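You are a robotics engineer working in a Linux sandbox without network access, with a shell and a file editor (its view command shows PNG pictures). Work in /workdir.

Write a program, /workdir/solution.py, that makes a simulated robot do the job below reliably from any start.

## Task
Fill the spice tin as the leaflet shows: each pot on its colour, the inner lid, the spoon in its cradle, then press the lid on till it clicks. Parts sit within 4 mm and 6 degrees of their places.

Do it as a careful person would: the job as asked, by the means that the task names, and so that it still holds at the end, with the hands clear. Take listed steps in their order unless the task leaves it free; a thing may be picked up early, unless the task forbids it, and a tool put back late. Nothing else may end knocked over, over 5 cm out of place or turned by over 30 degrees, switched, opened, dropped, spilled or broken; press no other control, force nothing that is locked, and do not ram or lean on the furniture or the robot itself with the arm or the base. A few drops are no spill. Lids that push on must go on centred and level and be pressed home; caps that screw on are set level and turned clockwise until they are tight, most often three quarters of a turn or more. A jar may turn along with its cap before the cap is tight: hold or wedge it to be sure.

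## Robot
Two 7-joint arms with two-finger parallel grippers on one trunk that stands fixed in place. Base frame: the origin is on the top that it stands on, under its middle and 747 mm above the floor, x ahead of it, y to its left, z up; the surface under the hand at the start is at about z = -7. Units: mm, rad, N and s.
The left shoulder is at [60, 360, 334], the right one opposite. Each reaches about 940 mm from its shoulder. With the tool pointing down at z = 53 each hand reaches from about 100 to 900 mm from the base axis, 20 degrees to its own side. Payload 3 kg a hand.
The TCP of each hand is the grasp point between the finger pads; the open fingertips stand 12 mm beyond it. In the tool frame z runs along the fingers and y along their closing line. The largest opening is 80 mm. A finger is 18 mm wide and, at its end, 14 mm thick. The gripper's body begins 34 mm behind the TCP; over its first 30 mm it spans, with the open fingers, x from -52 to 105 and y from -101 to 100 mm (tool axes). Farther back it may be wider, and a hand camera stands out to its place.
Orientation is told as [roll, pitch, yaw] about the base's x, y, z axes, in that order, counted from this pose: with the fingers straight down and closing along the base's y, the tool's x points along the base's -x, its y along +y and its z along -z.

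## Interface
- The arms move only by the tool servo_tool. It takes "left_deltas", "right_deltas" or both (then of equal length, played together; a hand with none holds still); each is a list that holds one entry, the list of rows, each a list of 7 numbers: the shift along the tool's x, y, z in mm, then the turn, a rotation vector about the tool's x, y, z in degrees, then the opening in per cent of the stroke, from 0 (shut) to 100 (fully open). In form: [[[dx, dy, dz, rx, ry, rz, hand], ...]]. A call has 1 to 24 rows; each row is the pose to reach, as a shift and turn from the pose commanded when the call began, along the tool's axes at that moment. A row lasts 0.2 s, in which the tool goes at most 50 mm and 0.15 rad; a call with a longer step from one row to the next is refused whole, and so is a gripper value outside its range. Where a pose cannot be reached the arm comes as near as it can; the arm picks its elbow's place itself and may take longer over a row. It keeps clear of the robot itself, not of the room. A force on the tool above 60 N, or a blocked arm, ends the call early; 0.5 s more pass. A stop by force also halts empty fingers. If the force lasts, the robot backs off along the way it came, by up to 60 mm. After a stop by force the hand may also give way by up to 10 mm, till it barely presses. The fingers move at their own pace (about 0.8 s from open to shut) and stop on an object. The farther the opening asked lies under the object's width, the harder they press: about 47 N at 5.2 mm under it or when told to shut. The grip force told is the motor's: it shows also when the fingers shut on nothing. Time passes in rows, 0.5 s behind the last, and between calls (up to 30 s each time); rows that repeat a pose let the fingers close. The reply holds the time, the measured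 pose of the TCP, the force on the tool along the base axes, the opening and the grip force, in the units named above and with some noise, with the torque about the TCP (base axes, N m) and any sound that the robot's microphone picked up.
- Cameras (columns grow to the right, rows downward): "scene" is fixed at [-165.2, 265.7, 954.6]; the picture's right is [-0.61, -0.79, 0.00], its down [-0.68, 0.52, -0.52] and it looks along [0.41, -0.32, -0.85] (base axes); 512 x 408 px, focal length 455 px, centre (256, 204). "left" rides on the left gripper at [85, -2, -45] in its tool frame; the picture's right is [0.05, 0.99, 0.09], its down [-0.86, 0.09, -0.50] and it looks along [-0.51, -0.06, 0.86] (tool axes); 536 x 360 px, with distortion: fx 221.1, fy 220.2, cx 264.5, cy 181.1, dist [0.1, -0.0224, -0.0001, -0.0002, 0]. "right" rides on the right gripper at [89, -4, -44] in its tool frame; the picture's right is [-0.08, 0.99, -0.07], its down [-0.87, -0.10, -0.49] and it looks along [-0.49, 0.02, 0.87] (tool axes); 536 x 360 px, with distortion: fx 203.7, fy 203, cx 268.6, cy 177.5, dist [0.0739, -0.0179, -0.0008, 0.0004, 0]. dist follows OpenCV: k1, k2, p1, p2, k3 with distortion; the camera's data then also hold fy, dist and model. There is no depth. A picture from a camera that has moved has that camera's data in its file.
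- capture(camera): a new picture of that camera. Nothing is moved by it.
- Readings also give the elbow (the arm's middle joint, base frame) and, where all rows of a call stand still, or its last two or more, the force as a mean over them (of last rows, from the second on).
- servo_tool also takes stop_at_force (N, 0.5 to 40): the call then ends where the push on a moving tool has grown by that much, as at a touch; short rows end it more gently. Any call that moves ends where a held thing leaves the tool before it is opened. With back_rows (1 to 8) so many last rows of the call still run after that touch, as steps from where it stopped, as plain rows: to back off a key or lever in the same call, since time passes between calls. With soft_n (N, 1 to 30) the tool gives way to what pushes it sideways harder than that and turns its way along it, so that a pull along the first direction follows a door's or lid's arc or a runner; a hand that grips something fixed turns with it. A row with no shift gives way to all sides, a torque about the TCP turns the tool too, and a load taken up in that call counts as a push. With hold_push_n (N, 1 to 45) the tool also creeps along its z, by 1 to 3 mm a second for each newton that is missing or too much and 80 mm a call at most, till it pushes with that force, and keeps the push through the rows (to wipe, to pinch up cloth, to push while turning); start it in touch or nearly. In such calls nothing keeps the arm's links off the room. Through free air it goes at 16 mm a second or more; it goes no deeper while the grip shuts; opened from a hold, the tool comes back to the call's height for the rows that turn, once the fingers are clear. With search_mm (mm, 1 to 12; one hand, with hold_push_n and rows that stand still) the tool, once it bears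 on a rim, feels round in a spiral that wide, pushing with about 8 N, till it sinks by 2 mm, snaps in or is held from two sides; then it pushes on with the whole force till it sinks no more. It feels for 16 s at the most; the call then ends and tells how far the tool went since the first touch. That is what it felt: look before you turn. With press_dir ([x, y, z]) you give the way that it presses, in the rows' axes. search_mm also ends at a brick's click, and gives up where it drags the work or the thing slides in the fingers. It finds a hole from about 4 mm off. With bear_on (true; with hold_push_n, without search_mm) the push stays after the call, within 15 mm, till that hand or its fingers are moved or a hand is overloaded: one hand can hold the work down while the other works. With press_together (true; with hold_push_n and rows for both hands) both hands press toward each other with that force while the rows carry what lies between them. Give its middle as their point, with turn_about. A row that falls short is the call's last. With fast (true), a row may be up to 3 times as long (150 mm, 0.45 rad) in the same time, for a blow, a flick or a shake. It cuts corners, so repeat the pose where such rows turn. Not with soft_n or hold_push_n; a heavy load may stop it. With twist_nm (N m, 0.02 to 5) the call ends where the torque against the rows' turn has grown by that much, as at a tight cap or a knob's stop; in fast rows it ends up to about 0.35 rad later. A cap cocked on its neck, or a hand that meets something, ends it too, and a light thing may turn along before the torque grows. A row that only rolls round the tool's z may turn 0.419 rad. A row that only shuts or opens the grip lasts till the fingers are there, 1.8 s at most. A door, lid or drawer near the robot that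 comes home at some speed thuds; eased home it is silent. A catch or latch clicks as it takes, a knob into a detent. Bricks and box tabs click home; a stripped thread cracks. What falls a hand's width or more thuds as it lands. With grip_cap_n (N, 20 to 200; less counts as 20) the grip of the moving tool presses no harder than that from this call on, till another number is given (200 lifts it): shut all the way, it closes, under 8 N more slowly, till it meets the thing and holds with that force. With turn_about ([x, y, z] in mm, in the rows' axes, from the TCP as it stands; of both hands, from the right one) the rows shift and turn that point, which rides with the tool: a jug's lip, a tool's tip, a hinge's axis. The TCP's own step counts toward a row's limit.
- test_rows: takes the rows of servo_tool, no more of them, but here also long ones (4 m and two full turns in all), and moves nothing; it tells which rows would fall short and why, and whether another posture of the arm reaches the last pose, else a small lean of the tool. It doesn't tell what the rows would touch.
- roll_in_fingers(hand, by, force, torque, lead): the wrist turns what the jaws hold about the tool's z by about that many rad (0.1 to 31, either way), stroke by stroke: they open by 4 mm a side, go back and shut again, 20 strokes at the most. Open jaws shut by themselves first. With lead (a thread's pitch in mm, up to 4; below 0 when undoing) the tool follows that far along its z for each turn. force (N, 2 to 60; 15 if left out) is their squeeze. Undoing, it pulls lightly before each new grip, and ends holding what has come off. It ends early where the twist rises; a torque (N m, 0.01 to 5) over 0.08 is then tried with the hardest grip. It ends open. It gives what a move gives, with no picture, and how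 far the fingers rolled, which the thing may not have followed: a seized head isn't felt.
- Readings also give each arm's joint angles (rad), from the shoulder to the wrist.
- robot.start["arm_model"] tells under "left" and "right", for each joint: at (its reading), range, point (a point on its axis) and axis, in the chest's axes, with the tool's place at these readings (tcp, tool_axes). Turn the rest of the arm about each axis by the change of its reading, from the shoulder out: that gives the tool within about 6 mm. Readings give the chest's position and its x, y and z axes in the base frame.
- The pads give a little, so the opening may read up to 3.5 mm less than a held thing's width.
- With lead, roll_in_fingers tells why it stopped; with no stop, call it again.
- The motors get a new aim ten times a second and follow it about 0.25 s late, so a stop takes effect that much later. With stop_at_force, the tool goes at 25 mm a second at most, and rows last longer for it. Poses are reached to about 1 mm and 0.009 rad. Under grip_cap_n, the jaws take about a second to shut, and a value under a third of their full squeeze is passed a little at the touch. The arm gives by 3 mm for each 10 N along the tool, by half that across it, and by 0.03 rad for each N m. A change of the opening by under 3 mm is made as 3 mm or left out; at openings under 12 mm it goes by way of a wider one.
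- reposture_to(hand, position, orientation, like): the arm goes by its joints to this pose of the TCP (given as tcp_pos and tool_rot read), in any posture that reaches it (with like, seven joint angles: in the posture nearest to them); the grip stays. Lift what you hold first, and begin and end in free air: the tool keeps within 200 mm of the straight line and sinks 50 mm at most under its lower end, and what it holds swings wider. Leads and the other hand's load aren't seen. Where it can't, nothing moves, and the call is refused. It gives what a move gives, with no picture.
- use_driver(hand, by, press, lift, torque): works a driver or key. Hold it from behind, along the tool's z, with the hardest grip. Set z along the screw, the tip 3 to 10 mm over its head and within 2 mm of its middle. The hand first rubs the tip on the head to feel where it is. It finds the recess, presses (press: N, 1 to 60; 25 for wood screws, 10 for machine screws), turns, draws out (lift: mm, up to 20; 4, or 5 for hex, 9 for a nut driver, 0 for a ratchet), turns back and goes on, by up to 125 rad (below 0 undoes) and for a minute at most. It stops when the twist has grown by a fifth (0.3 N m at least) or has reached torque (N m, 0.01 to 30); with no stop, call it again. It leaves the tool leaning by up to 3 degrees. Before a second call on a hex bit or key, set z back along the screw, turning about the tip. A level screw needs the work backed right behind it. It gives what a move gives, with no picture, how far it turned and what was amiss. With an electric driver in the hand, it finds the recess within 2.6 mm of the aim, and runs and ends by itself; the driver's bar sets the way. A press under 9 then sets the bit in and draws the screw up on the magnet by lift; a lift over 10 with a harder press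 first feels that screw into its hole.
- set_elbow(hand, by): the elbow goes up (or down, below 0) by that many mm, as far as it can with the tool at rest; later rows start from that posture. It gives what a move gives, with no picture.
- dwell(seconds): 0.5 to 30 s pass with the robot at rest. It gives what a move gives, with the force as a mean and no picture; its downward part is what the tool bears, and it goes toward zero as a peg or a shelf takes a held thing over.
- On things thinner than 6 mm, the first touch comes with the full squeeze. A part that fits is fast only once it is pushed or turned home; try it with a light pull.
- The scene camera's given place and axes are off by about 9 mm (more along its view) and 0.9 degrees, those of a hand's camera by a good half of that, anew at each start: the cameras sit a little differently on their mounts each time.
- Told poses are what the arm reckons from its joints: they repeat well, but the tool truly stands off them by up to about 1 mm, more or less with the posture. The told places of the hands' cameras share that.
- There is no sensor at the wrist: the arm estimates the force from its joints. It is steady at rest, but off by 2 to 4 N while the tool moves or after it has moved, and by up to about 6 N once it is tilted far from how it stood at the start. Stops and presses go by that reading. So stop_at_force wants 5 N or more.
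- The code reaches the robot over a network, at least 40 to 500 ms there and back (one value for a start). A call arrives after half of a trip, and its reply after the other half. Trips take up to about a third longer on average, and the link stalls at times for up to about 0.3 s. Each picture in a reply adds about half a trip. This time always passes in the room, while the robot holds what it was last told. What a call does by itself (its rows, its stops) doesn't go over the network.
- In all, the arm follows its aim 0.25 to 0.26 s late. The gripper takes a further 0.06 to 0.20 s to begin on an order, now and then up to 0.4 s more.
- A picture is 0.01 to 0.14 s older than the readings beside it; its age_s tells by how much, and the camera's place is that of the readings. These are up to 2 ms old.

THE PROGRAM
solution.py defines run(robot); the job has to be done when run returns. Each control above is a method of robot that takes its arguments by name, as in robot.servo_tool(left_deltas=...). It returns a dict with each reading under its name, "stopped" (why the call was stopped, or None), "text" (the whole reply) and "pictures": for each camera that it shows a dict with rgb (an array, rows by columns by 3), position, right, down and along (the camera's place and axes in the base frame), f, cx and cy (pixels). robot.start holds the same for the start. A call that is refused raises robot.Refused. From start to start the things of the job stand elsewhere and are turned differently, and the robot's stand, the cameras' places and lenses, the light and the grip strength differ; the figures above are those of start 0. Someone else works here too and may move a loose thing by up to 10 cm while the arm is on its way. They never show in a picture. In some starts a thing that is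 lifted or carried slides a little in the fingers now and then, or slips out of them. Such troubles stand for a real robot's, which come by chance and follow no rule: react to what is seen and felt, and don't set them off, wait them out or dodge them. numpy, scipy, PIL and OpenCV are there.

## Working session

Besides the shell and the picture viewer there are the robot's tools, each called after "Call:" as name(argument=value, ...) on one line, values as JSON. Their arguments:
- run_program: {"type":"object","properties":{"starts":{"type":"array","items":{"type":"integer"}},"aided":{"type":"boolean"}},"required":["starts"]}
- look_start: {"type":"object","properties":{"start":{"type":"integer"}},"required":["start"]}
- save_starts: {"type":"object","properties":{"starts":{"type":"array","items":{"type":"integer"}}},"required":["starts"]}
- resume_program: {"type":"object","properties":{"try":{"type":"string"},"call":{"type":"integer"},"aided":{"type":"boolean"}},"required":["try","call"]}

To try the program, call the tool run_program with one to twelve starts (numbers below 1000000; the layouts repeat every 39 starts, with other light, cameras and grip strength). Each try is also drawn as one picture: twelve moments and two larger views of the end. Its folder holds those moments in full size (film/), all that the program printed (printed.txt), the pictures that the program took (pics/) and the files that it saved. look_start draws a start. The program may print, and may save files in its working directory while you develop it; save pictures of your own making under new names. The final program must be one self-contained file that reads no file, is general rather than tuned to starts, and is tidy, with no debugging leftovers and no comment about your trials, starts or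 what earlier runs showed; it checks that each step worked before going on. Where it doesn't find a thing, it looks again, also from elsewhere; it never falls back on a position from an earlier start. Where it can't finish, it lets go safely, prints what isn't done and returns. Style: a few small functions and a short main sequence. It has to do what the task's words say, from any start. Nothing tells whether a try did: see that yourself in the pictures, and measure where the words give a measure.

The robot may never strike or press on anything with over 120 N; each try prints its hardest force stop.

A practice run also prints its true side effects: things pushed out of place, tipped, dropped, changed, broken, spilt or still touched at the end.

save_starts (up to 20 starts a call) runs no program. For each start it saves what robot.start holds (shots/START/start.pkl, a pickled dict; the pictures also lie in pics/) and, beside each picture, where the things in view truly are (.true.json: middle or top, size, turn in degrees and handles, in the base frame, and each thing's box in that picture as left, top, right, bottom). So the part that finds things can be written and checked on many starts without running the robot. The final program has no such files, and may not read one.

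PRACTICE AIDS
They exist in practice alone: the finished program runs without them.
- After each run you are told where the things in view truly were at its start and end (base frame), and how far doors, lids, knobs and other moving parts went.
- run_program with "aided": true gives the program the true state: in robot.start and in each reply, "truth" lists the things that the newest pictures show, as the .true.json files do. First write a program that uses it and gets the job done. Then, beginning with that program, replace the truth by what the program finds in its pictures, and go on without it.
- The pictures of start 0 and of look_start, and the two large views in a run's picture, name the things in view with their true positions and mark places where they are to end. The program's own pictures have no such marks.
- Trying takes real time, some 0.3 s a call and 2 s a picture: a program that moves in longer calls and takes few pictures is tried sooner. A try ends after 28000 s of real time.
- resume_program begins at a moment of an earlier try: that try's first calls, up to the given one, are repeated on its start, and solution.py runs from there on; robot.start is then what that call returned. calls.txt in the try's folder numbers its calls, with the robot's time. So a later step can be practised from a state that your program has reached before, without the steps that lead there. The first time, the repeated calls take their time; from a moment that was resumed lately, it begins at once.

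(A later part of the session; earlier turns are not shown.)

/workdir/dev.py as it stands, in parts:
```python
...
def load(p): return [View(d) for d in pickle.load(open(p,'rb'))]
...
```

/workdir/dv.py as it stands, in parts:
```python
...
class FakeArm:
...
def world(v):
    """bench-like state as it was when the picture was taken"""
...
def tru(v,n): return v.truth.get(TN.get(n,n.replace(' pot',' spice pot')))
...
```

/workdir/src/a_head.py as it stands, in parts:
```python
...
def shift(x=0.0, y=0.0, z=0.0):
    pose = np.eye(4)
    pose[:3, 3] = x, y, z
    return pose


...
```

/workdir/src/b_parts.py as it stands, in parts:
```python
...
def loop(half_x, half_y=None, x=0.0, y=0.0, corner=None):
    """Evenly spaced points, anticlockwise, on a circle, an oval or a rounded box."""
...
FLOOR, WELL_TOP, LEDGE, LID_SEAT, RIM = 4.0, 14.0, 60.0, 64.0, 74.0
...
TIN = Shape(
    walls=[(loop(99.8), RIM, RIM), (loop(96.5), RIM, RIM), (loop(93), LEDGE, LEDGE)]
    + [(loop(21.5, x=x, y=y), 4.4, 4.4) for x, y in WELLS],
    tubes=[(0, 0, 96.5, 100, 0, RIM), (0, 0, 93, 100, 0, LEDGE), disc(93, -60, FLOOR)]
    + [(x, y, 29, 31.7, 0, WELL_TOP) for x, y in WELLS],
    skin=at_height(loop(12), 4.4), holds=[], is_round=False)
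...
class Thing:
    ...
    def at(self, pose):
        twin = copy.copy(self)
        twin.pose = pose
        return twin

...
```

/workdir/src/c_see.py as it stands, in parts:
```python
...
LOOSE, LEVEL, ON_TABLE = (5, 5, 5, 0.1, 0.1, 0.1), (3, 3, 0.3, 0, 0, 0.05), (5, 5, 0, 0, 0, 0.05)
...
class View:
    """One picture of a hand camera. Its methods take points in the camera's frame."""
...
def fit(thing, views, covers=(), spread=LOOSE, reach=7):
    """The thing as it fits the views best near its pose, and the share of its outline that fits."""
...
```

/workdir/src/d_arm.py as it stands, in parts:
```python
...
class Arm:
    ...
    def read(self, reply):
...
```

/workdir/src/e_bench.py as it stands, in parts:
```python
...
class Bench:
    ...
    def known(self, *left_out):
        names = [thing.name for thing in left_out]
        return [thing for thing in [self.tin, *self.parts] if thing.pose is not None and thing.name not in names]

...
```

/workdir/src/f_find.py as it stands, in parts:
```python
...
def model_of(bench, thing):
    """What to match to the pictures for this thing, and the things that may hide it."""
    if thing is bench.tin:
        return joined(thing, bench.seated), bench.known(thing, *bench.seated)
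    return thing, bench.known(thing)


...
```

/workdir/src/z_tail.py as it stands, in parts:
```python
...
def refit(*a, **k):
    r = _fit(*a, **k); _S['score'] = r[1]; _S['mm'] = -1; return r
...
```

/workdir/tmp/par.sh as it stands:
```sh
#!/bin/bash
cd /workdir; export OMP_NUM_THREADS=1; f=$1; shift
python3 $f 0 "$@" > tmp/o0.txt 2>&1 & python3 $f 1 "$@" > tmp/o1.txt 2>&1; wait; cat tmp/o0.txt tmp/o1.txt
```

```bash
cd /workdir && awk '$1>575' runs/027_start14/log.txt | grep -v "seated?" | sed 's/q \[[^]]*\]//' | cut -c1-150 | grep -E "track|lower|TOUCH|SEEK"; awk '$1>225 && $1<345' runs/027_start14/log.txt | cut -c1-230 | grep -v "seated?"
```

```text
 584.6   track held #82 ok sc0.77 mm-1.00 inner lid c[318.  -38.5 146.7] yaw-82.9 tilt1.0 ERR [ 1.   0.5 -0.3] dyaw 0.1 ttilt 1 (0.1s)
 591.6      servo r [317.9 -37.8  87.3] rot [-0.  0. 36.] F [1.  1.4 2.3] w 17.2  stopped in row 7 (right hand): TOUCH
 591.6   lower ok dz 0.1 (0.1s)
 596.0   track #84 ok sc0.75 mm0.10 inner lid c[318.  -37.4  79.8] yaw-83.9 tilt0.0 ERR [ 0.   0.6 -0.2] dyaw 0.1 ttilt 0 (0.1s)
 596.0   track #84 ok sc0.56 mm0.25 tin c[319.3 -37.5  47.7] yaw-83.3 tilt0.0 ERR [ 0.3  0.5 -0.3] dyaw -0.3 ttilt 0 (0.4s)
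 607.7   track #85 LOST sc0.47 mm-1.00 spoon c[ 265.8 -251.4   20.2] yaw-72.5 tilt0.0 ERR [ 4.8 -1.4 -1.8] dyaw 10.5 ttilt 0 (0.1s)
 618.8   SEEK #89 True spoon c[ 258.3 -249.8   17.2] yaw-90.1 tilt10.0 ERR [-2.7  0.2 -4.8] dyaw -7.1 ttilt 0 (3.2s)
 618.8   track #89 ok sc0.75 mm0.25 tin c[318.4 -38.1  47.7] yaw-83.4 tilt0.0 ERR [-0.6 -0.1 -0.3] dyaw -0.4 ttilt 0 (0.2s)
 627.3   track #90 LOST sc0.30 mm-1.00 spoon c[ 258.3 -249.8   17.2] yaw-90.1 tilt10.0 ERR [-2.7  0.2 -4.8] dyaw -7.1 ttilt 0 (0.1s)
 639.6   SEEK #94 True spoon c[ 261.8 -250.5   22.9] yaw-83.2 tilt0.0 ERR [ 0.8 -0.5  0.9] dyaw -0.2 ttilt 0 (3.0s)
 639.6   track #94 LOST sc0.00 mm-1.00 tin c[318.4 -38.1  47.7] yaw-83.4 tilt0.0 ERR [-0.6 -0.1 -0.3] dyaw -0.4 ttilt 0 (0.0s)
 646.2   track #95 ok sc0.82 mm0.25 tin c[319.5 -38.3  47.7] yaw-83.4 tilt0.0 ERR [ 0.5 -0.3 -0.3] dyaw -0.4 ttilt 0 (0.2s)
 649.2   track #96 ok sc0.54 mm0.07 spoon c[ 262.1 -250.6   22.9] yaw-83.1 tilt0.0 ERR [ 1.1 -0.6  0.9] dyaw -0.1 ttilt 0 (0.1s)
 656.0   track #97 ok sc0.64 mm0.09 spoon c[ 262.  -250.5   23. ] yaw-82.9 tilt0.0 ERR [ 1.  -0.5  1. ] dyaw 0.1 ttilt 0 (0.1s)
 667.3   track #98 ok sc0.64 mm0.25 tin c[319.3 -38.2  47.7] yaw-82.9 tilt0.0 ERR [ 0.3 -0.2 -0.3] dyaw 0.1 ttilt 0 (0.2s)
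 667.3   track held #98 ok sc0.72 mm-1.00 spoon c[270.9 -42.7 139.8] yaw-83.6 tilt0.0 ERR [-0.1  0.3  0.8] dyaw 0.4 ttilt 0 (0.0s)
 674.2      servo l [270.5 -46.5  95.6] rot [ -0.  10. -83.] F [ 0.2 -1.8  1. ] w 10.1  stopped in row 7 (left hand): TOUCH
 674.2   lower ok dz 1.8 (0.1s)
 678.4   track #100 ok sc0.80 mm0.15 spoon c[272.6 -43.6  81.2] yaw-83.3 tilt0.0 ERR [ 0.6 -0.6  0.2] dyaw 0.7 ttilt 0 (0.1s)
 678.4   track #100 ok sc0.59 mm0.25 tin c[323.1 -38.8  47.7] yaw-82.9 tilt0.0 ERR [ 4.1 -0.8 -0.3] dyaw 0.1 ttilt 0 (0.4s)
 689.8   track #103 ok sc0.77 mm0.09 inner lid c[321.6 -38.9  79.9] yaw-83.6 tilt0.0 ERR [ 0.6 -0.9 -0.1] dyaw 0.4 ttilt 0 (0.2s)
 689.8   track #103 ok sc0.69 mm0.09 spoon c[273.1 -43.8  81.2] yaw-82.5 tilt0.0 ERR [ 1.1 -0.8  0.2] dyaw 1.5 ttilt 0 (0.1s)
 700.8   track #104 ok sc0.51 mm0.25 tin c[322.9 -38.6  47.7] yaw-82.8 tilt0.0 ERR [ 3.9 -0.6 -0.3] dyaw 0.2 ttilt 0 (0.3s)
 705.3   track #105 ok sc0.75 mm0.13 lid c[ 326.7 -468.7   30.9] yaw3.6 tilt0.0 ERR [ 0.7  0.3 -2.1] ttilt 0 (0.1s)
 711.7   track #106 ok sc0.76 mm0.17 lid c[ 326.5 -468.7   31.4] yaw4.0 tilt0.0 ERR [ 0.5  0.3 -1.6] ttilt 0 (0.1s)
 714.8      servo r [ 327.  -468.5   47.7] rot [-0. 20. 19.] F [1.5 0.9 0.1] w 45.1  stopped in row 8 (right hand): TOUCH
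 724.4   track held #107 ok sc0.65 mm-1.00 lid c[325.1 -37.8 137.6] yaw-83.3 tilt1.3 ERR [ 2.1  1.2 -1.4] ttilt 0 (0.1s)
 729.8      servo r [321.3 -38.8 118.6] rot [ 1. 19. 37.] F [ 1.1  0.7 -1.1] w 29.9  stopped in row 5 (right hand): TOUCH
 729.8   lower JAM dz 6.3 (0.1s)
 731.3   track held #108 ok sc0.65 mm-1.00 lid c[322.7 -38.  137.2] yaw-84.2 tilt0.4 ERR [ 1.7  2.  -0.8] ttilt 1 (0.1s)
 736.8      servo r [321.9 -39.  118.7] rot [ 0. 18. 37.] F [ 1.5 -0.4 -2. ] w 29.9  stopped in row 4 (right hand): TOUCH
 736.8   lower JAM dz 5.9 (0.1s)
 738.3   track held #109 ok sc0.67 mm-1.00 lid c[322.3 -38.5 137.9] yaw-83.6 tilt0.4 ERR [ 1.3  1.5 -1.1] ttilt 1 (0.1s)
 744.4      servo r [321.5 -38.8 113.7] rot [-1. 17. 37.] F [-2.6  2.3 -0.7] w 29.9  stopped in row 7 (right hand): TOUCH
 744.4   lower ok dz 1.0 (0.1s)
 749.1      servo r [322.3 -38.6 113. ] rot [-1. 17. 37.] F [-2.8  4.5  0.9] w 29.9  stopped in row 15 (right hand): TOUCH
 753.5      servo r [322.3 -39.9 111.8] rot [-1. 17. 36.] F [-1.5 -0.3  0.9] w 29.7  heard: snap | stopped in row 13 (right hand): TOUCH
 757.5   track #111 ok sc0.85 mm0.12 lid c[321.4 -40.1  95.7] yaw-83.2 tilt0.0 ERR [ 0.4  0.9 -1.3] ttilt 0 (0.2s)
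 768.4   track #114 ok sc0.81 mm0.13 lid c[321.  -40.3  95.4] yaw-82.7 tilt0.0 ERR [ 0.   0.7 -1.6] ttilt 0 (0.2s)
 230.0      repos l [242.3  26.4 320.1] rot [ -0.   0. 117.] F [ 0.1 -0.1 -1.2] w 23.5 q [ 1.2 -0.5 -0.2  2.6 -0.1  1.  -3.1] 
 233.9      servo l [122.8 247.3 154. ] rot [-24. -36. 124.] F [-0.8 -0.5 -0.9] w 30.6 q [ 2.2 -0.8 -1.1  3.  -0.7  1.6 -2.3] 
 233.9   track #32 ok sc0.75 mm0.11 red pot c[130.2 247.6  33.4] yaw0.8 tilt19.7 ERR [-0.8 -0.4  0.4] ttilt 20 (0.1s)
 233.9 TROUBLE the left arm can't move the red pot
 235.5      servo l [121.1 230.3 173.3] rot [-23. -36. 124.] F [-0.6  1.  -2.1] w 30.6 q [ 2.2 -0.9 -1.1  3.  -0.7  1.6 -2.3] 
 241.5      servo l [195.2 129.3 198.2] rot [ -19.   31. -100.] F [ 1.8 -0.4 -1.7] w 30.6 q [ 2.1 -0.4 -1.   2.7 -0.3  1.4 -0.3] 
 243.4      servo l [165.6 192.1 204. ] rot [ -0.  34. -58.] F [ 0.6 -0.7 -0.6] w 30.6 q [ 1.7 -0.7 -0.8  2.9 -0.3  1.4  0.3] 
 249.4      servo l [261.1 217.1 208.9] rot [  0. -23. 167.] F [-0.1 -0.3 -1.3] w 30.6 q [ 1.7 -1.2 -1.2  2.8 -0.8  1.5 -2.1] 
 255.4      servo l [272.3 195.9 236.6] rot [-21.  25. -42.] F [ 0.3  0.8 -1.2] w 30.6 q [ 1.4 -0.7 -0.9  2.7 -0.2  1.3  0.2] 
 257.3      servo l [199.8 249.  244.6] rot [ 0. 34.  2.] F [ 0.3  0.1 -0.7] w 30.6 q [ 1.  -0.9 -0.7  3.  -0.1  1.5  0.8] 
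 257.3   SEEK #36 True red pot c[130.8 247.6  33.3] yaw-2.8 tilt19.6 ERR [-0.2 -0.4  0.3] ttilt 20 (1.6s)
 257.3   track #36 ok sc0.65 mm0.25 tin c[318.4 -38.6  47.7] yaw-83.1 tilt0.0 ERR [-0.6 -0.6 -0.3] dyaw -0.1 ttilt 0 (0.1s)
 257.3   move left STOPOVER red [319.9 122.8  10.5] c58 (1.5s)
 266.6      servo l [224.7 135.4 183.7] rot [ -33.   -4. -155.] F [ 0.4  0.2 -1.2] w 30.6 q [ 2.1 -0.5 -1.2  2.7 -0.4  1.3 -1.4] 
 269.8      servo l [122.8 247.5 154.7] rot [-22. -34. 131.] F [ 0.1 -1.1 -1.8] w 30.6 q [ 2.2 -1.  -1.2  3.  -0.8  1.6 -2.2] 
 269.8   track #37 ok sc0.77 mm0.12 red pot c[130.5 247.7  33. ] yaw-3.5 tilt19.8 ERR [-0.5 -0.3 -0. ] ttilt 20 (0.1s)
 269.8      test left hand would fall short: row 7, 8 (row 7: the arm would meet the robot's body; short by 71.0 mm and 0.0 rad; another posture of the arm reaches the last pose)
 269.8      test left hand would fall short: row 1 (row 1: the arm would meet the robot's body; short by 114.0 mm and 0.0 rad; another posture of the arm reaches the last pose)
 269.8      test left hand would fall short: row 1 (row 1: the arm would meet the robot's body; short by 112.0 mm and 0.0 rad; another posture of the arm reaches the last pose)
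 269.8      test left hand would fall short: row 1 (row 1: the arm would meet the robot's body; short by 47.0 mm and 0.0 rad; another posture of the arm reaches the last pose)
 269.8      test left hand would fall short: row 1 (row 1: the arm would meet the robot's body; short by 123.0 mm and 0.0 rad; another posture of the arm reaches the last pose)
 269.8      test left hand would fall short: row 1 (row 1: the arm would meet the robot's body; short by 115.0 mm and 0.0 rad; another posture of the arm reaches the last pose)
 269.8      test left hand would fall short: row 1 (row 1: the arm would meet the robot's body; short by 84.0 mm and 0.0 rad; another posture of the arm reaches the last pose)
 269.8      test left hand would fall short: row 1 (row 1: the arm would meet the robot's body; short by 124.0 mm and 0.0 rad; another posture of the arm reaches the last pose)
 273.5      servo l [153.  217.1 319.7] rot [-22. -34. 131.] F [-0.3  0.3 -2.8] w 30.6 q [ 2.2 -1.1 -0.8  2.7 -0.4  2.1 -2.2] 
 276.0      repos l [242.1  26.5 320. ] rot [  0.  -0. 124.] F [-0.2  0.5 -0.8] w 30.6 q [ 1.2 -0.5 -0.1  2.6 -0.   1.  -3. ] 
 280.0      servo l [121.9 246.  152.3] rot [-23. -34. 131.] F [-0.1 -0.4 -1.3] w 30.6 q [ 2.2 -0.9 -1.2  3.  -0.8  1.6 -2.2] 
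 282.4      servo l [122.5 234.8 114.6] rot [-22. -34. 131.] F [-0.7  0.  -0.6] w 30.6 q [ 2.3 -0.8 -1.4  3.  -0.8  1.4 -2.2] left hand out of reach, approached as far as the arm can: row 2 (row 2: the arm would meet the robot's b
 282.4 TROUBLE the left arm stopped: out of reach
 283.5      servo l [124.1 218.8 133.2] rot [-22. -34. 131.] F [-0.4  0.4 -2. ] w 30.6 q [ 2.3 -0.8 -1.3  3.  -0.8  1.5 -2.2] 
 284.9      servo l [123.7 219.1 153.4] rot [-22. -34. 131.] F [-0.4  0.2 -2.4] w 30.6 q [ 2.3 -0.9 -1.2  3.  -0.7  1.6 -2.2] 
 290.9      servo l [165.7 191.5 204.2] rot [  1.  34. -57.] F [ 0.4 -1.  -1.6] w 30.6 q [ 1.8 -0.7 -0.8  2.9 -0.4  1.4  0.4] 
 294.5      servo l [114.9 181.2 245.1] rot [  -0.   34. -103.] F [ 0.5 -1.6 -2. ] w 30.6 q [ 2.  -0.8 -0.6  2.9 -0.4  1.6  0.1] 
 299.3      servo l [197.7 231.5 244.1] rot [  0.  34. -13.] F [-0.7 -0.5  0.5] w 30.6 q [ 1.3 -0.9 -0.8  2.9 -0.3  1.5  0.8] 
 299.3   SEEK #42 True red pot c[130.7 247.3  33.3] yaw-0.4 tilt19.8 ERR [-0.3 -0.7  0.3] ttilt 20 (2.1s)
 299.3   track #42 LOST sc0.00 mm-1.00 tin c[318.4 -38.6  47.7] yaw-83.1 tilt0.0 ERR [-0.6 -0.6 -0.3] dyaw -0.1 ttilt 0 (0.0s)
 303.1      servo l [198.2 231.9 320. ] rot [  0.  34. -13.] F [-0.4  0.4 -1.2] w 30.6 q [ 1.3 -1.  -0.7  2.8 -0.2  1.7  0.8] 
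 305.3      repos l [321.3 -43.1 319.4] rot [  0.   0. -57.] F [-0.5 -0.2 -0.9] w 30.6 q [ 1.  -0.2  0.   2.3  0.   1.  -0. ] 
 307.4      servo l [330.8 -58.  216.3] rot [  0.  20. -57.] F [-0.7  0.  -0.5] w 30.6 q [ 1.   0.2  0.   2.1 -0.   1.2  0. ] 
 307.4   track #43 ok sc0.87 mm0.25 tin c[319.5 -38.3  47.7] yaw-83.1 tilt0.0 ERR [ 0.5 -0.3 -0.3] dyaw -0.1 ttilt 0 (0.1s)
 307.4   move right (1.5s)
 310.8      servo l [331.4 -57.8 320.7] rot [ -0.  20. -57.] F [-1.  -0.5 -2.7] w 30.6 q [0.9 0.1 0.1 2.  0.  1.5 0. ] 
 313.9      repos l [491.3 631.9 319.9] rot [-0.  0. 32.] F [-0.3 -0.9 -0.4] w 30.6 q [ 0.8 -0.3 -1.2  2.2 -0.3  1.1  0.3] 
 317.4      repos r [108.6 118.6 319.6] rot [  0.   0. 124.] F [1.9 0.7 0.2] w 23.8 q [ 1.4 -0.2  0.   2.3  0.   1.  -0.7] 
 317.4      test right hand would fall short: row 7 (row 7: the arm would meet the robot's body; short by 36.0 mm and 0.0 rad; another posture of the arm reaches the last pose)
 317.4      test right hand would fall short: row 7 (row 7: the arm would meet the robot's body; short by 26.0 mm and 0.0 rad; another posture of the arm reaches the last pose)
 321.1      servo r [119.4 245.5 153.7] rot [-20. -27. 131.] F [0.2 0.  0.6] w 30.8 q [ 1.2  0.4  0.3  2.3  0.3 -0.2 -1. ] 
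 321.1   track #44 ok sc0.77 mm0.07 red pot c[130.4 247.5  32.7] yaw-5.3 tilt19.9 ERR [-0.6 -0.5 -0.3] ttilt 20 (0.1s)
 321.1      test right hand would fall short: row 7 (row 7: the arm would meet the robot's body; short by 39.0 mm and 0.0 rad; another posture of the arm reaches the last pose)
 323.5      servo r [118.4 245.2 320.3] rot [-20. -27. 131.] F [ 0.6 -0.6  1.2] w 30.8 q [ 1.2  0.   0.2  2.3  0.2  0.3 -0.9] 
 325.4      repos r [107.1 117.1 319.3] rot [ -0.  -0. 119.] F [-0.2  1.9 -0.2] w 30.8 q [ 1.4 -0.2  0.1  2.3  0.   1.  -0.6] 
 325.4      test right hand would fall short: row 7 (row 7: the arm would meet the robot's body; short by 39.0 mm and 0.0 rad; another posture of the arm reaches the last pose)
 328.2      servo r [120.2 245.3 153.3] rot [-21. -28. 126.] F [1.2 0.9 1.2] w 30.8 q [ 1.4  0.4  0.1  2.4  0.1 -0.2 -0.7] 
 331.9      servo r [119.5 228.6  87.2] rot [-22. -28. 127.] F [ 1.6 -0.4  0.7] w 30.8 q [ 1.3  0.6  0.2  2.4  0.2 -0.4 -0.8] 
 331.9   track #45 ok sc0.72 mm0.12 red pot c[130.5 247.4  32.9] yaw-4.4 tilt19.9 ERR [-0.5 -0.6 -0.1] ttilt 20 (0.1s)
 334.6      servo r [120.2 246.1  61.6] rot [-21. -28. 127.] F [0.6 0.1 1.8] w 30.8 q [ 1.3  0.6  0.2  2.3  0.2 -0.4 -0.9] 
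 336.3      servo r [120.1 246.   61.7] rot [-21. -28. 127.] F [0.1 0.1 1.7] w 14.3 q [ 1.3  0.6  0.2  2.3  0.2 -0.4 -0.9] 
 337.4      servo r [120.  246.6  73.5] rot [-21. -28. 127.] F [0.5 0.4 0.1] w 14.3 q [ 1.3  0.6  0.2  2.3  0.2 -0.4 -0.8] 
 339.1      servo r [119.7 246.1 153.2] rot [-21. -28. 127.] F [ 1.7  1.2 -0.6] w 14.3 q [ 1.3  0.4  0.2  2.4  0.2 -0.2 -0.8] 
 343.6      servo r [370.8   0.1 155.6] rot [   0.  -36. -144.] F [0.5 0.4 0. ] w 14.3 q [ 0.6  0.4  0.2  2.   0.   1.4 -2.9] 
 343.6   track #46 ok sc0.72 mm0.25 tin c[318.6 -38.7  47.7] yaw-83.3 tilt0.0 ERR [-0.4 -0.7 -0.3] dyaw -0.3 ttilt 0 (0.1s)
 343.6   track held #46 ok sc0.79 mm-1.00 red pot c[369.6  -0.7 125.3] yaw-91.2 tilt0.0 ERR [-1.4 -0.7 -0.7] ttilt 1 (0.1s)
```

```bash
cd /workdir && cat > tmp/h5.py <<'E'
import sys; sys.path.insert(0,'/workdir')
from dv import *
cases=[]
for r in sorted(glob.glob('runs/02[147]_*')):
    if not os.path.exists(r+'/shots.pkl'): continue
    D=pickle.load(open(r+'/shots.pkl','rb')); keep=[]
    for m in re.finditer(r'track #(\d+) \w+ sc(\S+) mm\S+ tin c\[',open(r+'/log.txt').read()):
        d=D[int(m[1])]; T={t['name']:t for t in d['truth'] or []}
        if 'inner lid' in d['seated'] and 'steel spice tin' in T and 'flat inner lid' in T and float(m[2])>.1 and norm(d['things']['tin'][:2,3]-T['steel spice tin']['centre'][:2])<8: keep.append(dict(d,idx=int(m[1]),run=r[5:]))
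    cases+=keep[:4]
pickle.dump(cases,open('tmp/tin.pkl','wb')); print(len(cases))
E
python3 tmp/h5.py; cat > tmp/h6.py <<'E'
import sys; sys.path.insert(0,'/workdir')
from dv import *
V=[]
for d in pickle.load(open('tmp/tin.pkl','rb')):
    d['rgb']=cv2.imdecode(d['rgb'],1); a=FakeArm(d['side']); a.camera_fix=d['fix']; a.white=d['white']; a.pose=d['tool']; a.opening=d['opening']
    v=View(a,d); v.d=d; v.truth={t['name']:t for t in d['truth']}; V.append(v)
W={'joined':None,'rim':TIN.walls,'rim+wall':TIN.walls+[(loop(99.8),1,RIM)],'outer':TIN.walls[:1],'inner lid':0}
for k,(name,multi) in enumerate([('joined',0),('rim',0),('rim',1),('rim+wall',0),('outer',0),('inner lid',0)]):
    if k%2!=int(sys.argv[1]): continue
    rng=np.random.default_rng(0); E=[]
    for v in V:
        b=world(v); t=tru(v,'tin'); m,cov=model_of(b,b.tin)
        if W[name]: m.shape=m.shape._replace(walls=W[name])
        if name=='inner lid': m=b.T[name]; cov=b.known(m); t=tru(v,name)
        m=m.at(shift(*(t['centre']-m.middle)[:2]+rng.normal(0,1.2,2))@m.pose)
        if multi: r,s=max((fit(m.at(shift(*o)@m.pose),[v],cov,ON_TABLE,3) for o in ((0,0),(3,0),(-3,0),(0,3),(0,-3))),key=lambda p:p[1])
        else: r,s=refit(m,[v],cov,ON_TABLE)
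        E.append([norm((r.middle-t['centre'])[:2]),s])
    E=np.array(E); print(name,multi,'xy mean %.2f'%E[:,0].mean(),np.sort(E[:,0])[-6:],'sc %.2f'%E[:,1].mean(),np.sort(E[:,1])[:6])
E
time tmp/par.sh tmp/h6.py
```

```text
91
joined 0 xy mean 0.70 [1.67 1.71 1.73 1.84 1.84 3.01] sc 0.65 [0.2  0.2  0.39 0.43 0.43 0.43]
rim 1 xy mean 0.62 [1.3  1.37 1.44 1.47 1.69 1.69] sc 0.76 [0.33 0.33 0.38 0.43 0.5  0.55]
outer 0 xy mean 0.81 [2.86 2.86 3.15 3.38 3.53 3.55] sc 0.75 [0.31 0.33 0.33 0.33 0.34 0.38]
rim 0 xy mean 0.70 [1.47 1.68 1.69 2.6  3.35 3.36] sc 0.74 [0.29 0.32 0.32 0.37 0.38 0.39]
rim+wall 0 xy mean 0.69 [1.45 1.67 1.77 1.78 2.81 3.44] sc 0.77 [0.35 0.37 0.38 0.4  0.45 0.47]
inner lid 0 xy mean 0.81 [1.76 1.85 2.15 2.3  2.43 2.88] sc 0.73 [0.09 0.11 0.35 0.54 0.56 0.56]
real	0m36.999s
user	1m0.386s
sys	0m1.254s
```

```bash
cd /workdir && wc -l src/*.py && cat src/a_head.py src/b_parts.py
```

```text
   69 src/a_head.py
  178 src/b_parts.py
  327 src/c_see.py
  135 src/d_arm.py
  194 src/e_bench.py
   13 src/exp_common.py
   60 src/explore_arm.py
  114 src/f_find.py
  228 src/g_job.py
   67 src/z_tail.py
 1385 total
"""Fill the spice tin: seven pots, the inner lid, the spoon, then press the lid on.

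Lengths are in mm. A pose is a 4 x 4 matrix in the base frame; a thing's own frame lies
in the middle of its foot, with z up. Things are found by matching their outlines to the
pictures of the hand cameras.
"""
import copy
import itertools
import re
from collections import namedtuple
from contextlib import suppress

import cv2
import numpy as np
from numpy.lib.stride_tricks import sliding_window_view
from numpy.linalg import inv, norm
from scipy.optimize import linear_sum_assignment
from scipy.spatial.transform import Rotation


# ---------------------------------------------------------------- poses

def shift(x=0.0, y=0.0, z=0.0):
    pose = np.eye(4)
    pose[:3, 3] = x, y, z
    return pose


def turn(x=0.0, y=0.0, z=0.0):
    pose = np.eye(4)
    pose[:3, :3] = cv2.Rodrigues(np.array([x, y, z], float))[0]
    return pose


def grow(factor):
    return np.diag([factor, factor, factor, 1.0])


def apply(pose, points):
    return points @ pose[:3, :3].T + pose[:3, 3]


def apart(poses, pose):
    """How far poses are from a pose, with a degree counting about as much as 1.5 mm."""
    return norm((poses - pose) @ grow(60), axis=(-2, -1))


def heading(pose):
    """The turn about the vertical of a roughly upright frame."""
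    return np.arctan2(pose[1, 0] - pose[0, 1], pose[0, 0] + pose[1, 1])


def wrap(angle):
    return (angle + np.pi) % (2 * np.pi) - np.pi


def around(count):
    return np.arange(count) * 2 * np.pi / count


def unit(vectors):
    return vectors / (norm(vectors, axis=-1, keepdims=True) + 1e-9)


def lattice(*axes):
    return np.array(list(itertools.product(*axes)), float)


DOWN = turn(y=np.pi)


# ---------------------------------------------------------------- the parts

def loop(half_x, half_y=None, x=0.0, y=0.0, corner=None):
    """Evenly spaced points, anticlockwise, on a circle, an oval or a rounded box."""
    half = np.array([half_x, half_y or half_x], float)
    bend = half if corner is None else corner
    angle = (np.arange(73) + 0.5) * np.pi / 36
    rays = np.c_[np.cos(angle), np.sin(angle)]
    points = (x, y) + np.sign(rays) * (half - bend) + rays * bend
    run = np.r_[0, np.cumsum(norm(np.diff(points, axis=0), axis=1))]
    stops = np.linspace(0, run[-1], int(16 + run[-1] / 7), endpoint=False)
    return np.column_stack([np.interp(stops, run, column) for column in points.T])


def at_height(plan, z):
    return np.concatenate([plan, np.full((len(plan), 1), z)], axis=1)


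def disc(radius, bottom, top):
    return 0, 0, 0, radius, bottom, top


# Sizes are those of a set with a 200 mm tin; the true scale is measured on the tin.
# walls: (loop, bottom, top); tubes: (x, y, inner radius, outer radius, bottom, top);
# skin: points that show the colour.
Shape = namedtuple("Shape", "walls tubes skin holds is_round")
# A place to grip: how wide it is, the fingertips' height and x, how far askew they come, what it counts against it.
Hold = namedtuple("Hold", "width tips x askew price", defaults=(0, 0, 0))

WELLS = np.r_[[(0.0, 0.0)], 63.4 * np.c_[np.cos(around(6)), np.sin(around(6))]]
FLOOR, WELL_TOP, LEDGE, LID_SEAT, RIM = 4.0, 14.0, 60.0, 64.0, 74.0
CRADLE = shift(0, -48, LEDGE + 6)
BOARD = 12.0
ON_SIDE, ON_KNOB = 1.57, 2.43  # the tilts at which a toppled pot rests

TIN = Shape(
    walls=[(loop(99.8), RIM, RIM), (loop(96.5), RIM, RIM), (loop(93), LEDGE, LEDGE)]
    + [(loop(21.5, x=x, y=y), 4.4, 4.4) for x, y in WELLS],
    tubes=[(0, 0, 96.5, 100, 0, RIM), (0, 0, 93, 100, 0, LEDGE), disc(93, -60, FLOOR)]
    + [(x, y, 29, 31.7, 0, WELL_TOP) for x, y in WELLS],
    skin=at_height(loop(12), 4.4), holds=[], is_round=False)
POT = Shape(
    walls=[(loop(27.4), 1.0, 36.1), (loop(27.5), 36.1, 36.1), (loop(22.3), 36.3, 36.3),
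           (loop(7.8), 34.3, 52.2)],
    tubes=[disc(27.3, 0, 34), (0, 0, 22.3, 27.3, 0, 36), disc(7.8, 34, 52.7)],
    skin=np.vstack([at_height(loop(r), z) for r, z in ((27.5, 7), (27.5, 30), (25, 36), (8, 46))]),
    holds=[Hold(15.5, 37.5), Hold(15.5, 42.5, price=6)], is_round=True)
INNER_LID = Shape(
    walls=[(loop(95.6), 2.2, 2.2), (loop(9), 3, 17.5), (loop(50, 17, y=-48, corner=11), 3, 9.5)],
    tubes=[disc(95.6, 0, 2.5), disc(9, 3, 18.3)]
    + [(x, -48, 0, 15, 3, 6) for x in (-33, -11, 11, 33)],
    skin=np.vstack([at_height(loop(5), 18.3), at_height(loop(40, 9, y=-48), 6)]),
    holds=[Hold(18, 4.5)], is_round=False)
SPOON = Shape(
    walls=[(loop(17.1, 12.2, x=-27), 7.7, 7.7), (loop(15.7, 10.8, x=-27), 7.7, 7.7),
           (loop(27.1, 5.4, x=16.5, corner=4), 3.5, 5)],
    tubes=[(-27, 0, 0, 11, 0, 8)] + [(x, 0, 0, 4.5, 0, 8) for x in range(-11, 40, 10)],
    skin=np.vstack([at_height(loop(12, 7, x=-27), 8), at_height(loop(22, 2, x=17), 8)]),
    holds=[Hold(11, 3, x, price=x / 20) for x in (2, 17, 33)] + [Hold(24, 3, -27, price=1.5)]
    + [Hold(11, 3, 15, askew, price=4) for askew in (-0.6, 0.6)], is_round=False)
LID = Shape(
    walls=[(loop(103.8), 22, 22), (loop(104.4), 0, 21.2), (loop(15), 22.5, 42.5)],
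    tubes=[disc(104.4, 0, 21.5), disc(15, 22, 44)],
    skin=np.vstack([at_height(loop(9), 44), at_height(loop(15.2), 34)]),
    holds=[Hold(30, 24.5)], is_round=True)

# Colours as red, green and blue shares of the white board's.
POT_COLOURS = {  # in the leaflet's order
    "purple": (0.54, 0.37, 0.66), "red": (0.74, 0.29, 0.28), "yellow": (0.94, 0.81, 0.27),
    "orange": (0.95, 0.53, 0.28), "green": (0.36, 0.57, 0.33), "blue": (0.33, 0.47, 0.79),
    "black": (0.29, 0.29, 0.29)}
BRASS, WALNUT = (0.74, 0.62, 0.29), (0.50, 0.38, 0.30)


class Thing:
    def __init__(self, name, shape, scale=1.0, pose=None, colour=None, seat=None):
        self.name, self.shape, self.scale, self.pose = name, shape, scale, pose
        self.colour, self.seat = colour, seat
        self.radius = scale * max(np.hypot(x, y) + r for x, y, _, r, _, _ in shape.tubes)
        self.height = scale * max(tube[5] for tube in shape.tubes)

    def at(self, pose):
        twin = copy.copy(self)
        twin.pose = pose
        return twin

    @property
    def middle(self):
        return apply(self.pose, np.array([0, 0, self.height / 2]))

    @property
    def corners(self):
        return apply(self.frame, np.vstack([at_height(plan, z) for plan, *ends in self.shape.walls for z in ends]))

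    @property
    def is_toppled(self):
        return self.shape is POT and self.pose[2, 2] < 0.6

    @property
    def frame(self):
        return self.pose @ grow(self.scale)

    def settled(self):
        """This thing, turned about its middle to the nearest tilt at which it can rest on a flat top."""
        tilt = np.arccos(np.clip(self.pose[2, 2], -1, 1))
        change = min(np.array([0, ON_SIDE, ON_KNOB] if self.shape is POT else [0]) - tilt, key=abs)
        axis = unit(np.cross((0, 0, 1), self.pose[:3, 2]))
        return self.at(shift(*self.middle) @ turn(*change * axis) @ shift(*-self.middle) @ self.pose)

    def resting(self, attitude, level):
        """This thing at the origin in that attitude, with its lowest point at that level."""
        return self.at(shift(z=level - self.at(attitude).corners[:, 2].min()) @ attitude)

    def hides(self, points, eye):
        """Which of the points lie behind this thing, seen from the eye."""
        points, eye = apply(inv(self.frame), points), apply(inv(self.frame), eye)
        x, y, inner, outer, bottom, top = np.array(self.shape.tubes).T[..., None]
        dx, dy, dz = (eye - points).T + 1e-9
        px, py = points[:, 0] - x, points[:, 1] - y
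        ends = (np.array([bottom + 0.6, top - 0.6]) - points[:, 2]) / dz
        enter, leave = np.clip(np.sort(ends, axis=0), 0, 1)
        nearest = np.clip(-(px * dx + py * dy) / (dx * dx + dy * dy), enter, leave)
        first, middle, last = (np.hypot(px + t * dx, py + t * dy) for t in (enter, nearest, leave))
        crossed = (middle < outer - 0.6) & (np.maximum(first, last) > inner + 0.6)
        return (crossed & (leave > enter)).any(axis=0)

    def distance(self, points):
        """How far the points are from this thing (below zero inside it)."""
        px, py, pz = np.moveaxis(apply(inv(self.frame), points), -1, 0)
        least = np.inf
        for x, y, inner, outer, bottom, top in self.shape.tubes:
            radius = np.sqrt((px - x) ** 2 + (py - y) ** 2)
            across = np.maximum(radius - outer, inner - radius)
            least = np.minimum(least, np.maximum(across, np.maximum(pz - top, bottom - pz)))
        return least * self.scale

    def offset(self, pose):
        """How far this thing is from that pose, in mm and in degrees."""
        step = inv(pose) @ self.pose
        cosine = step[2, 2] if self.shape.is_round else (np.trace(step[:3, :3]) - 1) / 2
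        return norm(self.middle - self.at(pose).middle), np.degrees(np.arccos(np.clip(cosine, -1, 1)))


def silhouette(shape, eye):
    """Points on the outline of a shape as the eye sees it, and the outline's directions."""
    points, tangents = [], []
    for plan, bottom, top in shape.walls:
        along = at_height(unit(np.roll(plan, -1, axis=0) - np.roll(plan, 1, axis=0)), 0)
        facing = along[:, 1] * (eye[0] - plan[:, 0]) > along[:, 0] * (eye[1] - plan[:, 1])
        for z, shown in ((top, facing != (eye[2] > top)), (bottom, facing | (eye[2] < bottom))):
            points.append(at_height(plan[shown], z))
            tangents.append(along[shown])
        flanks = plan[facing != np.roll(facing, 1)]
        for z in np.arange(bottom + 2, top - 1, 3.0):
            points.append(at_height(flanks, z))
            tangents.append(at_height(0 * flanks, 1))
    return np.vstack(points), np.vstack(tangents)


def restings(thing, levels, tilts=(0,)):
    """The ways in which a thing may rest on those levels, at those tilts."""
    slants = [turn(tilt * np.cos(way), tilt * np.sin(way)) for tilt in tilts for way in around(int(1 + 24 * np.sin(tilt)))]
    yaws = around(1 if thing.shape.is_round else 24)
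    return [thing.resting(slant @ turn(z=yaw) @ shift(z=-thing.height / 3), level)
            for slant in slants for yaw in yaws for level in levels]


def joined(tin, contents):
    """The tin and the parts in it as one thing."""
    walls, tubes = list(TIN.walls), list(TIN.tubes)
    for part in contents:
        place, z = apply(inv(tin.frame), part.middle)[:2], part.seat[2, 3]
        spin = turn(z=heading(inv(tin.pose) @ part.pose))[:2, :2]
        walls += [(plan @ spin.T + place, bottom + z, top + z) for plan, bottom, top in part.shape.walls]
        tubes += [np.add((*spin @ tube[:2], *tube[2:]), (*place, 0, 0, z, z)) for tube in part.shape.tubes]
    return Thing(tin.name, TIN._replace(walls=walls, tubes=tubes), tin.scale, tin.pose)
```

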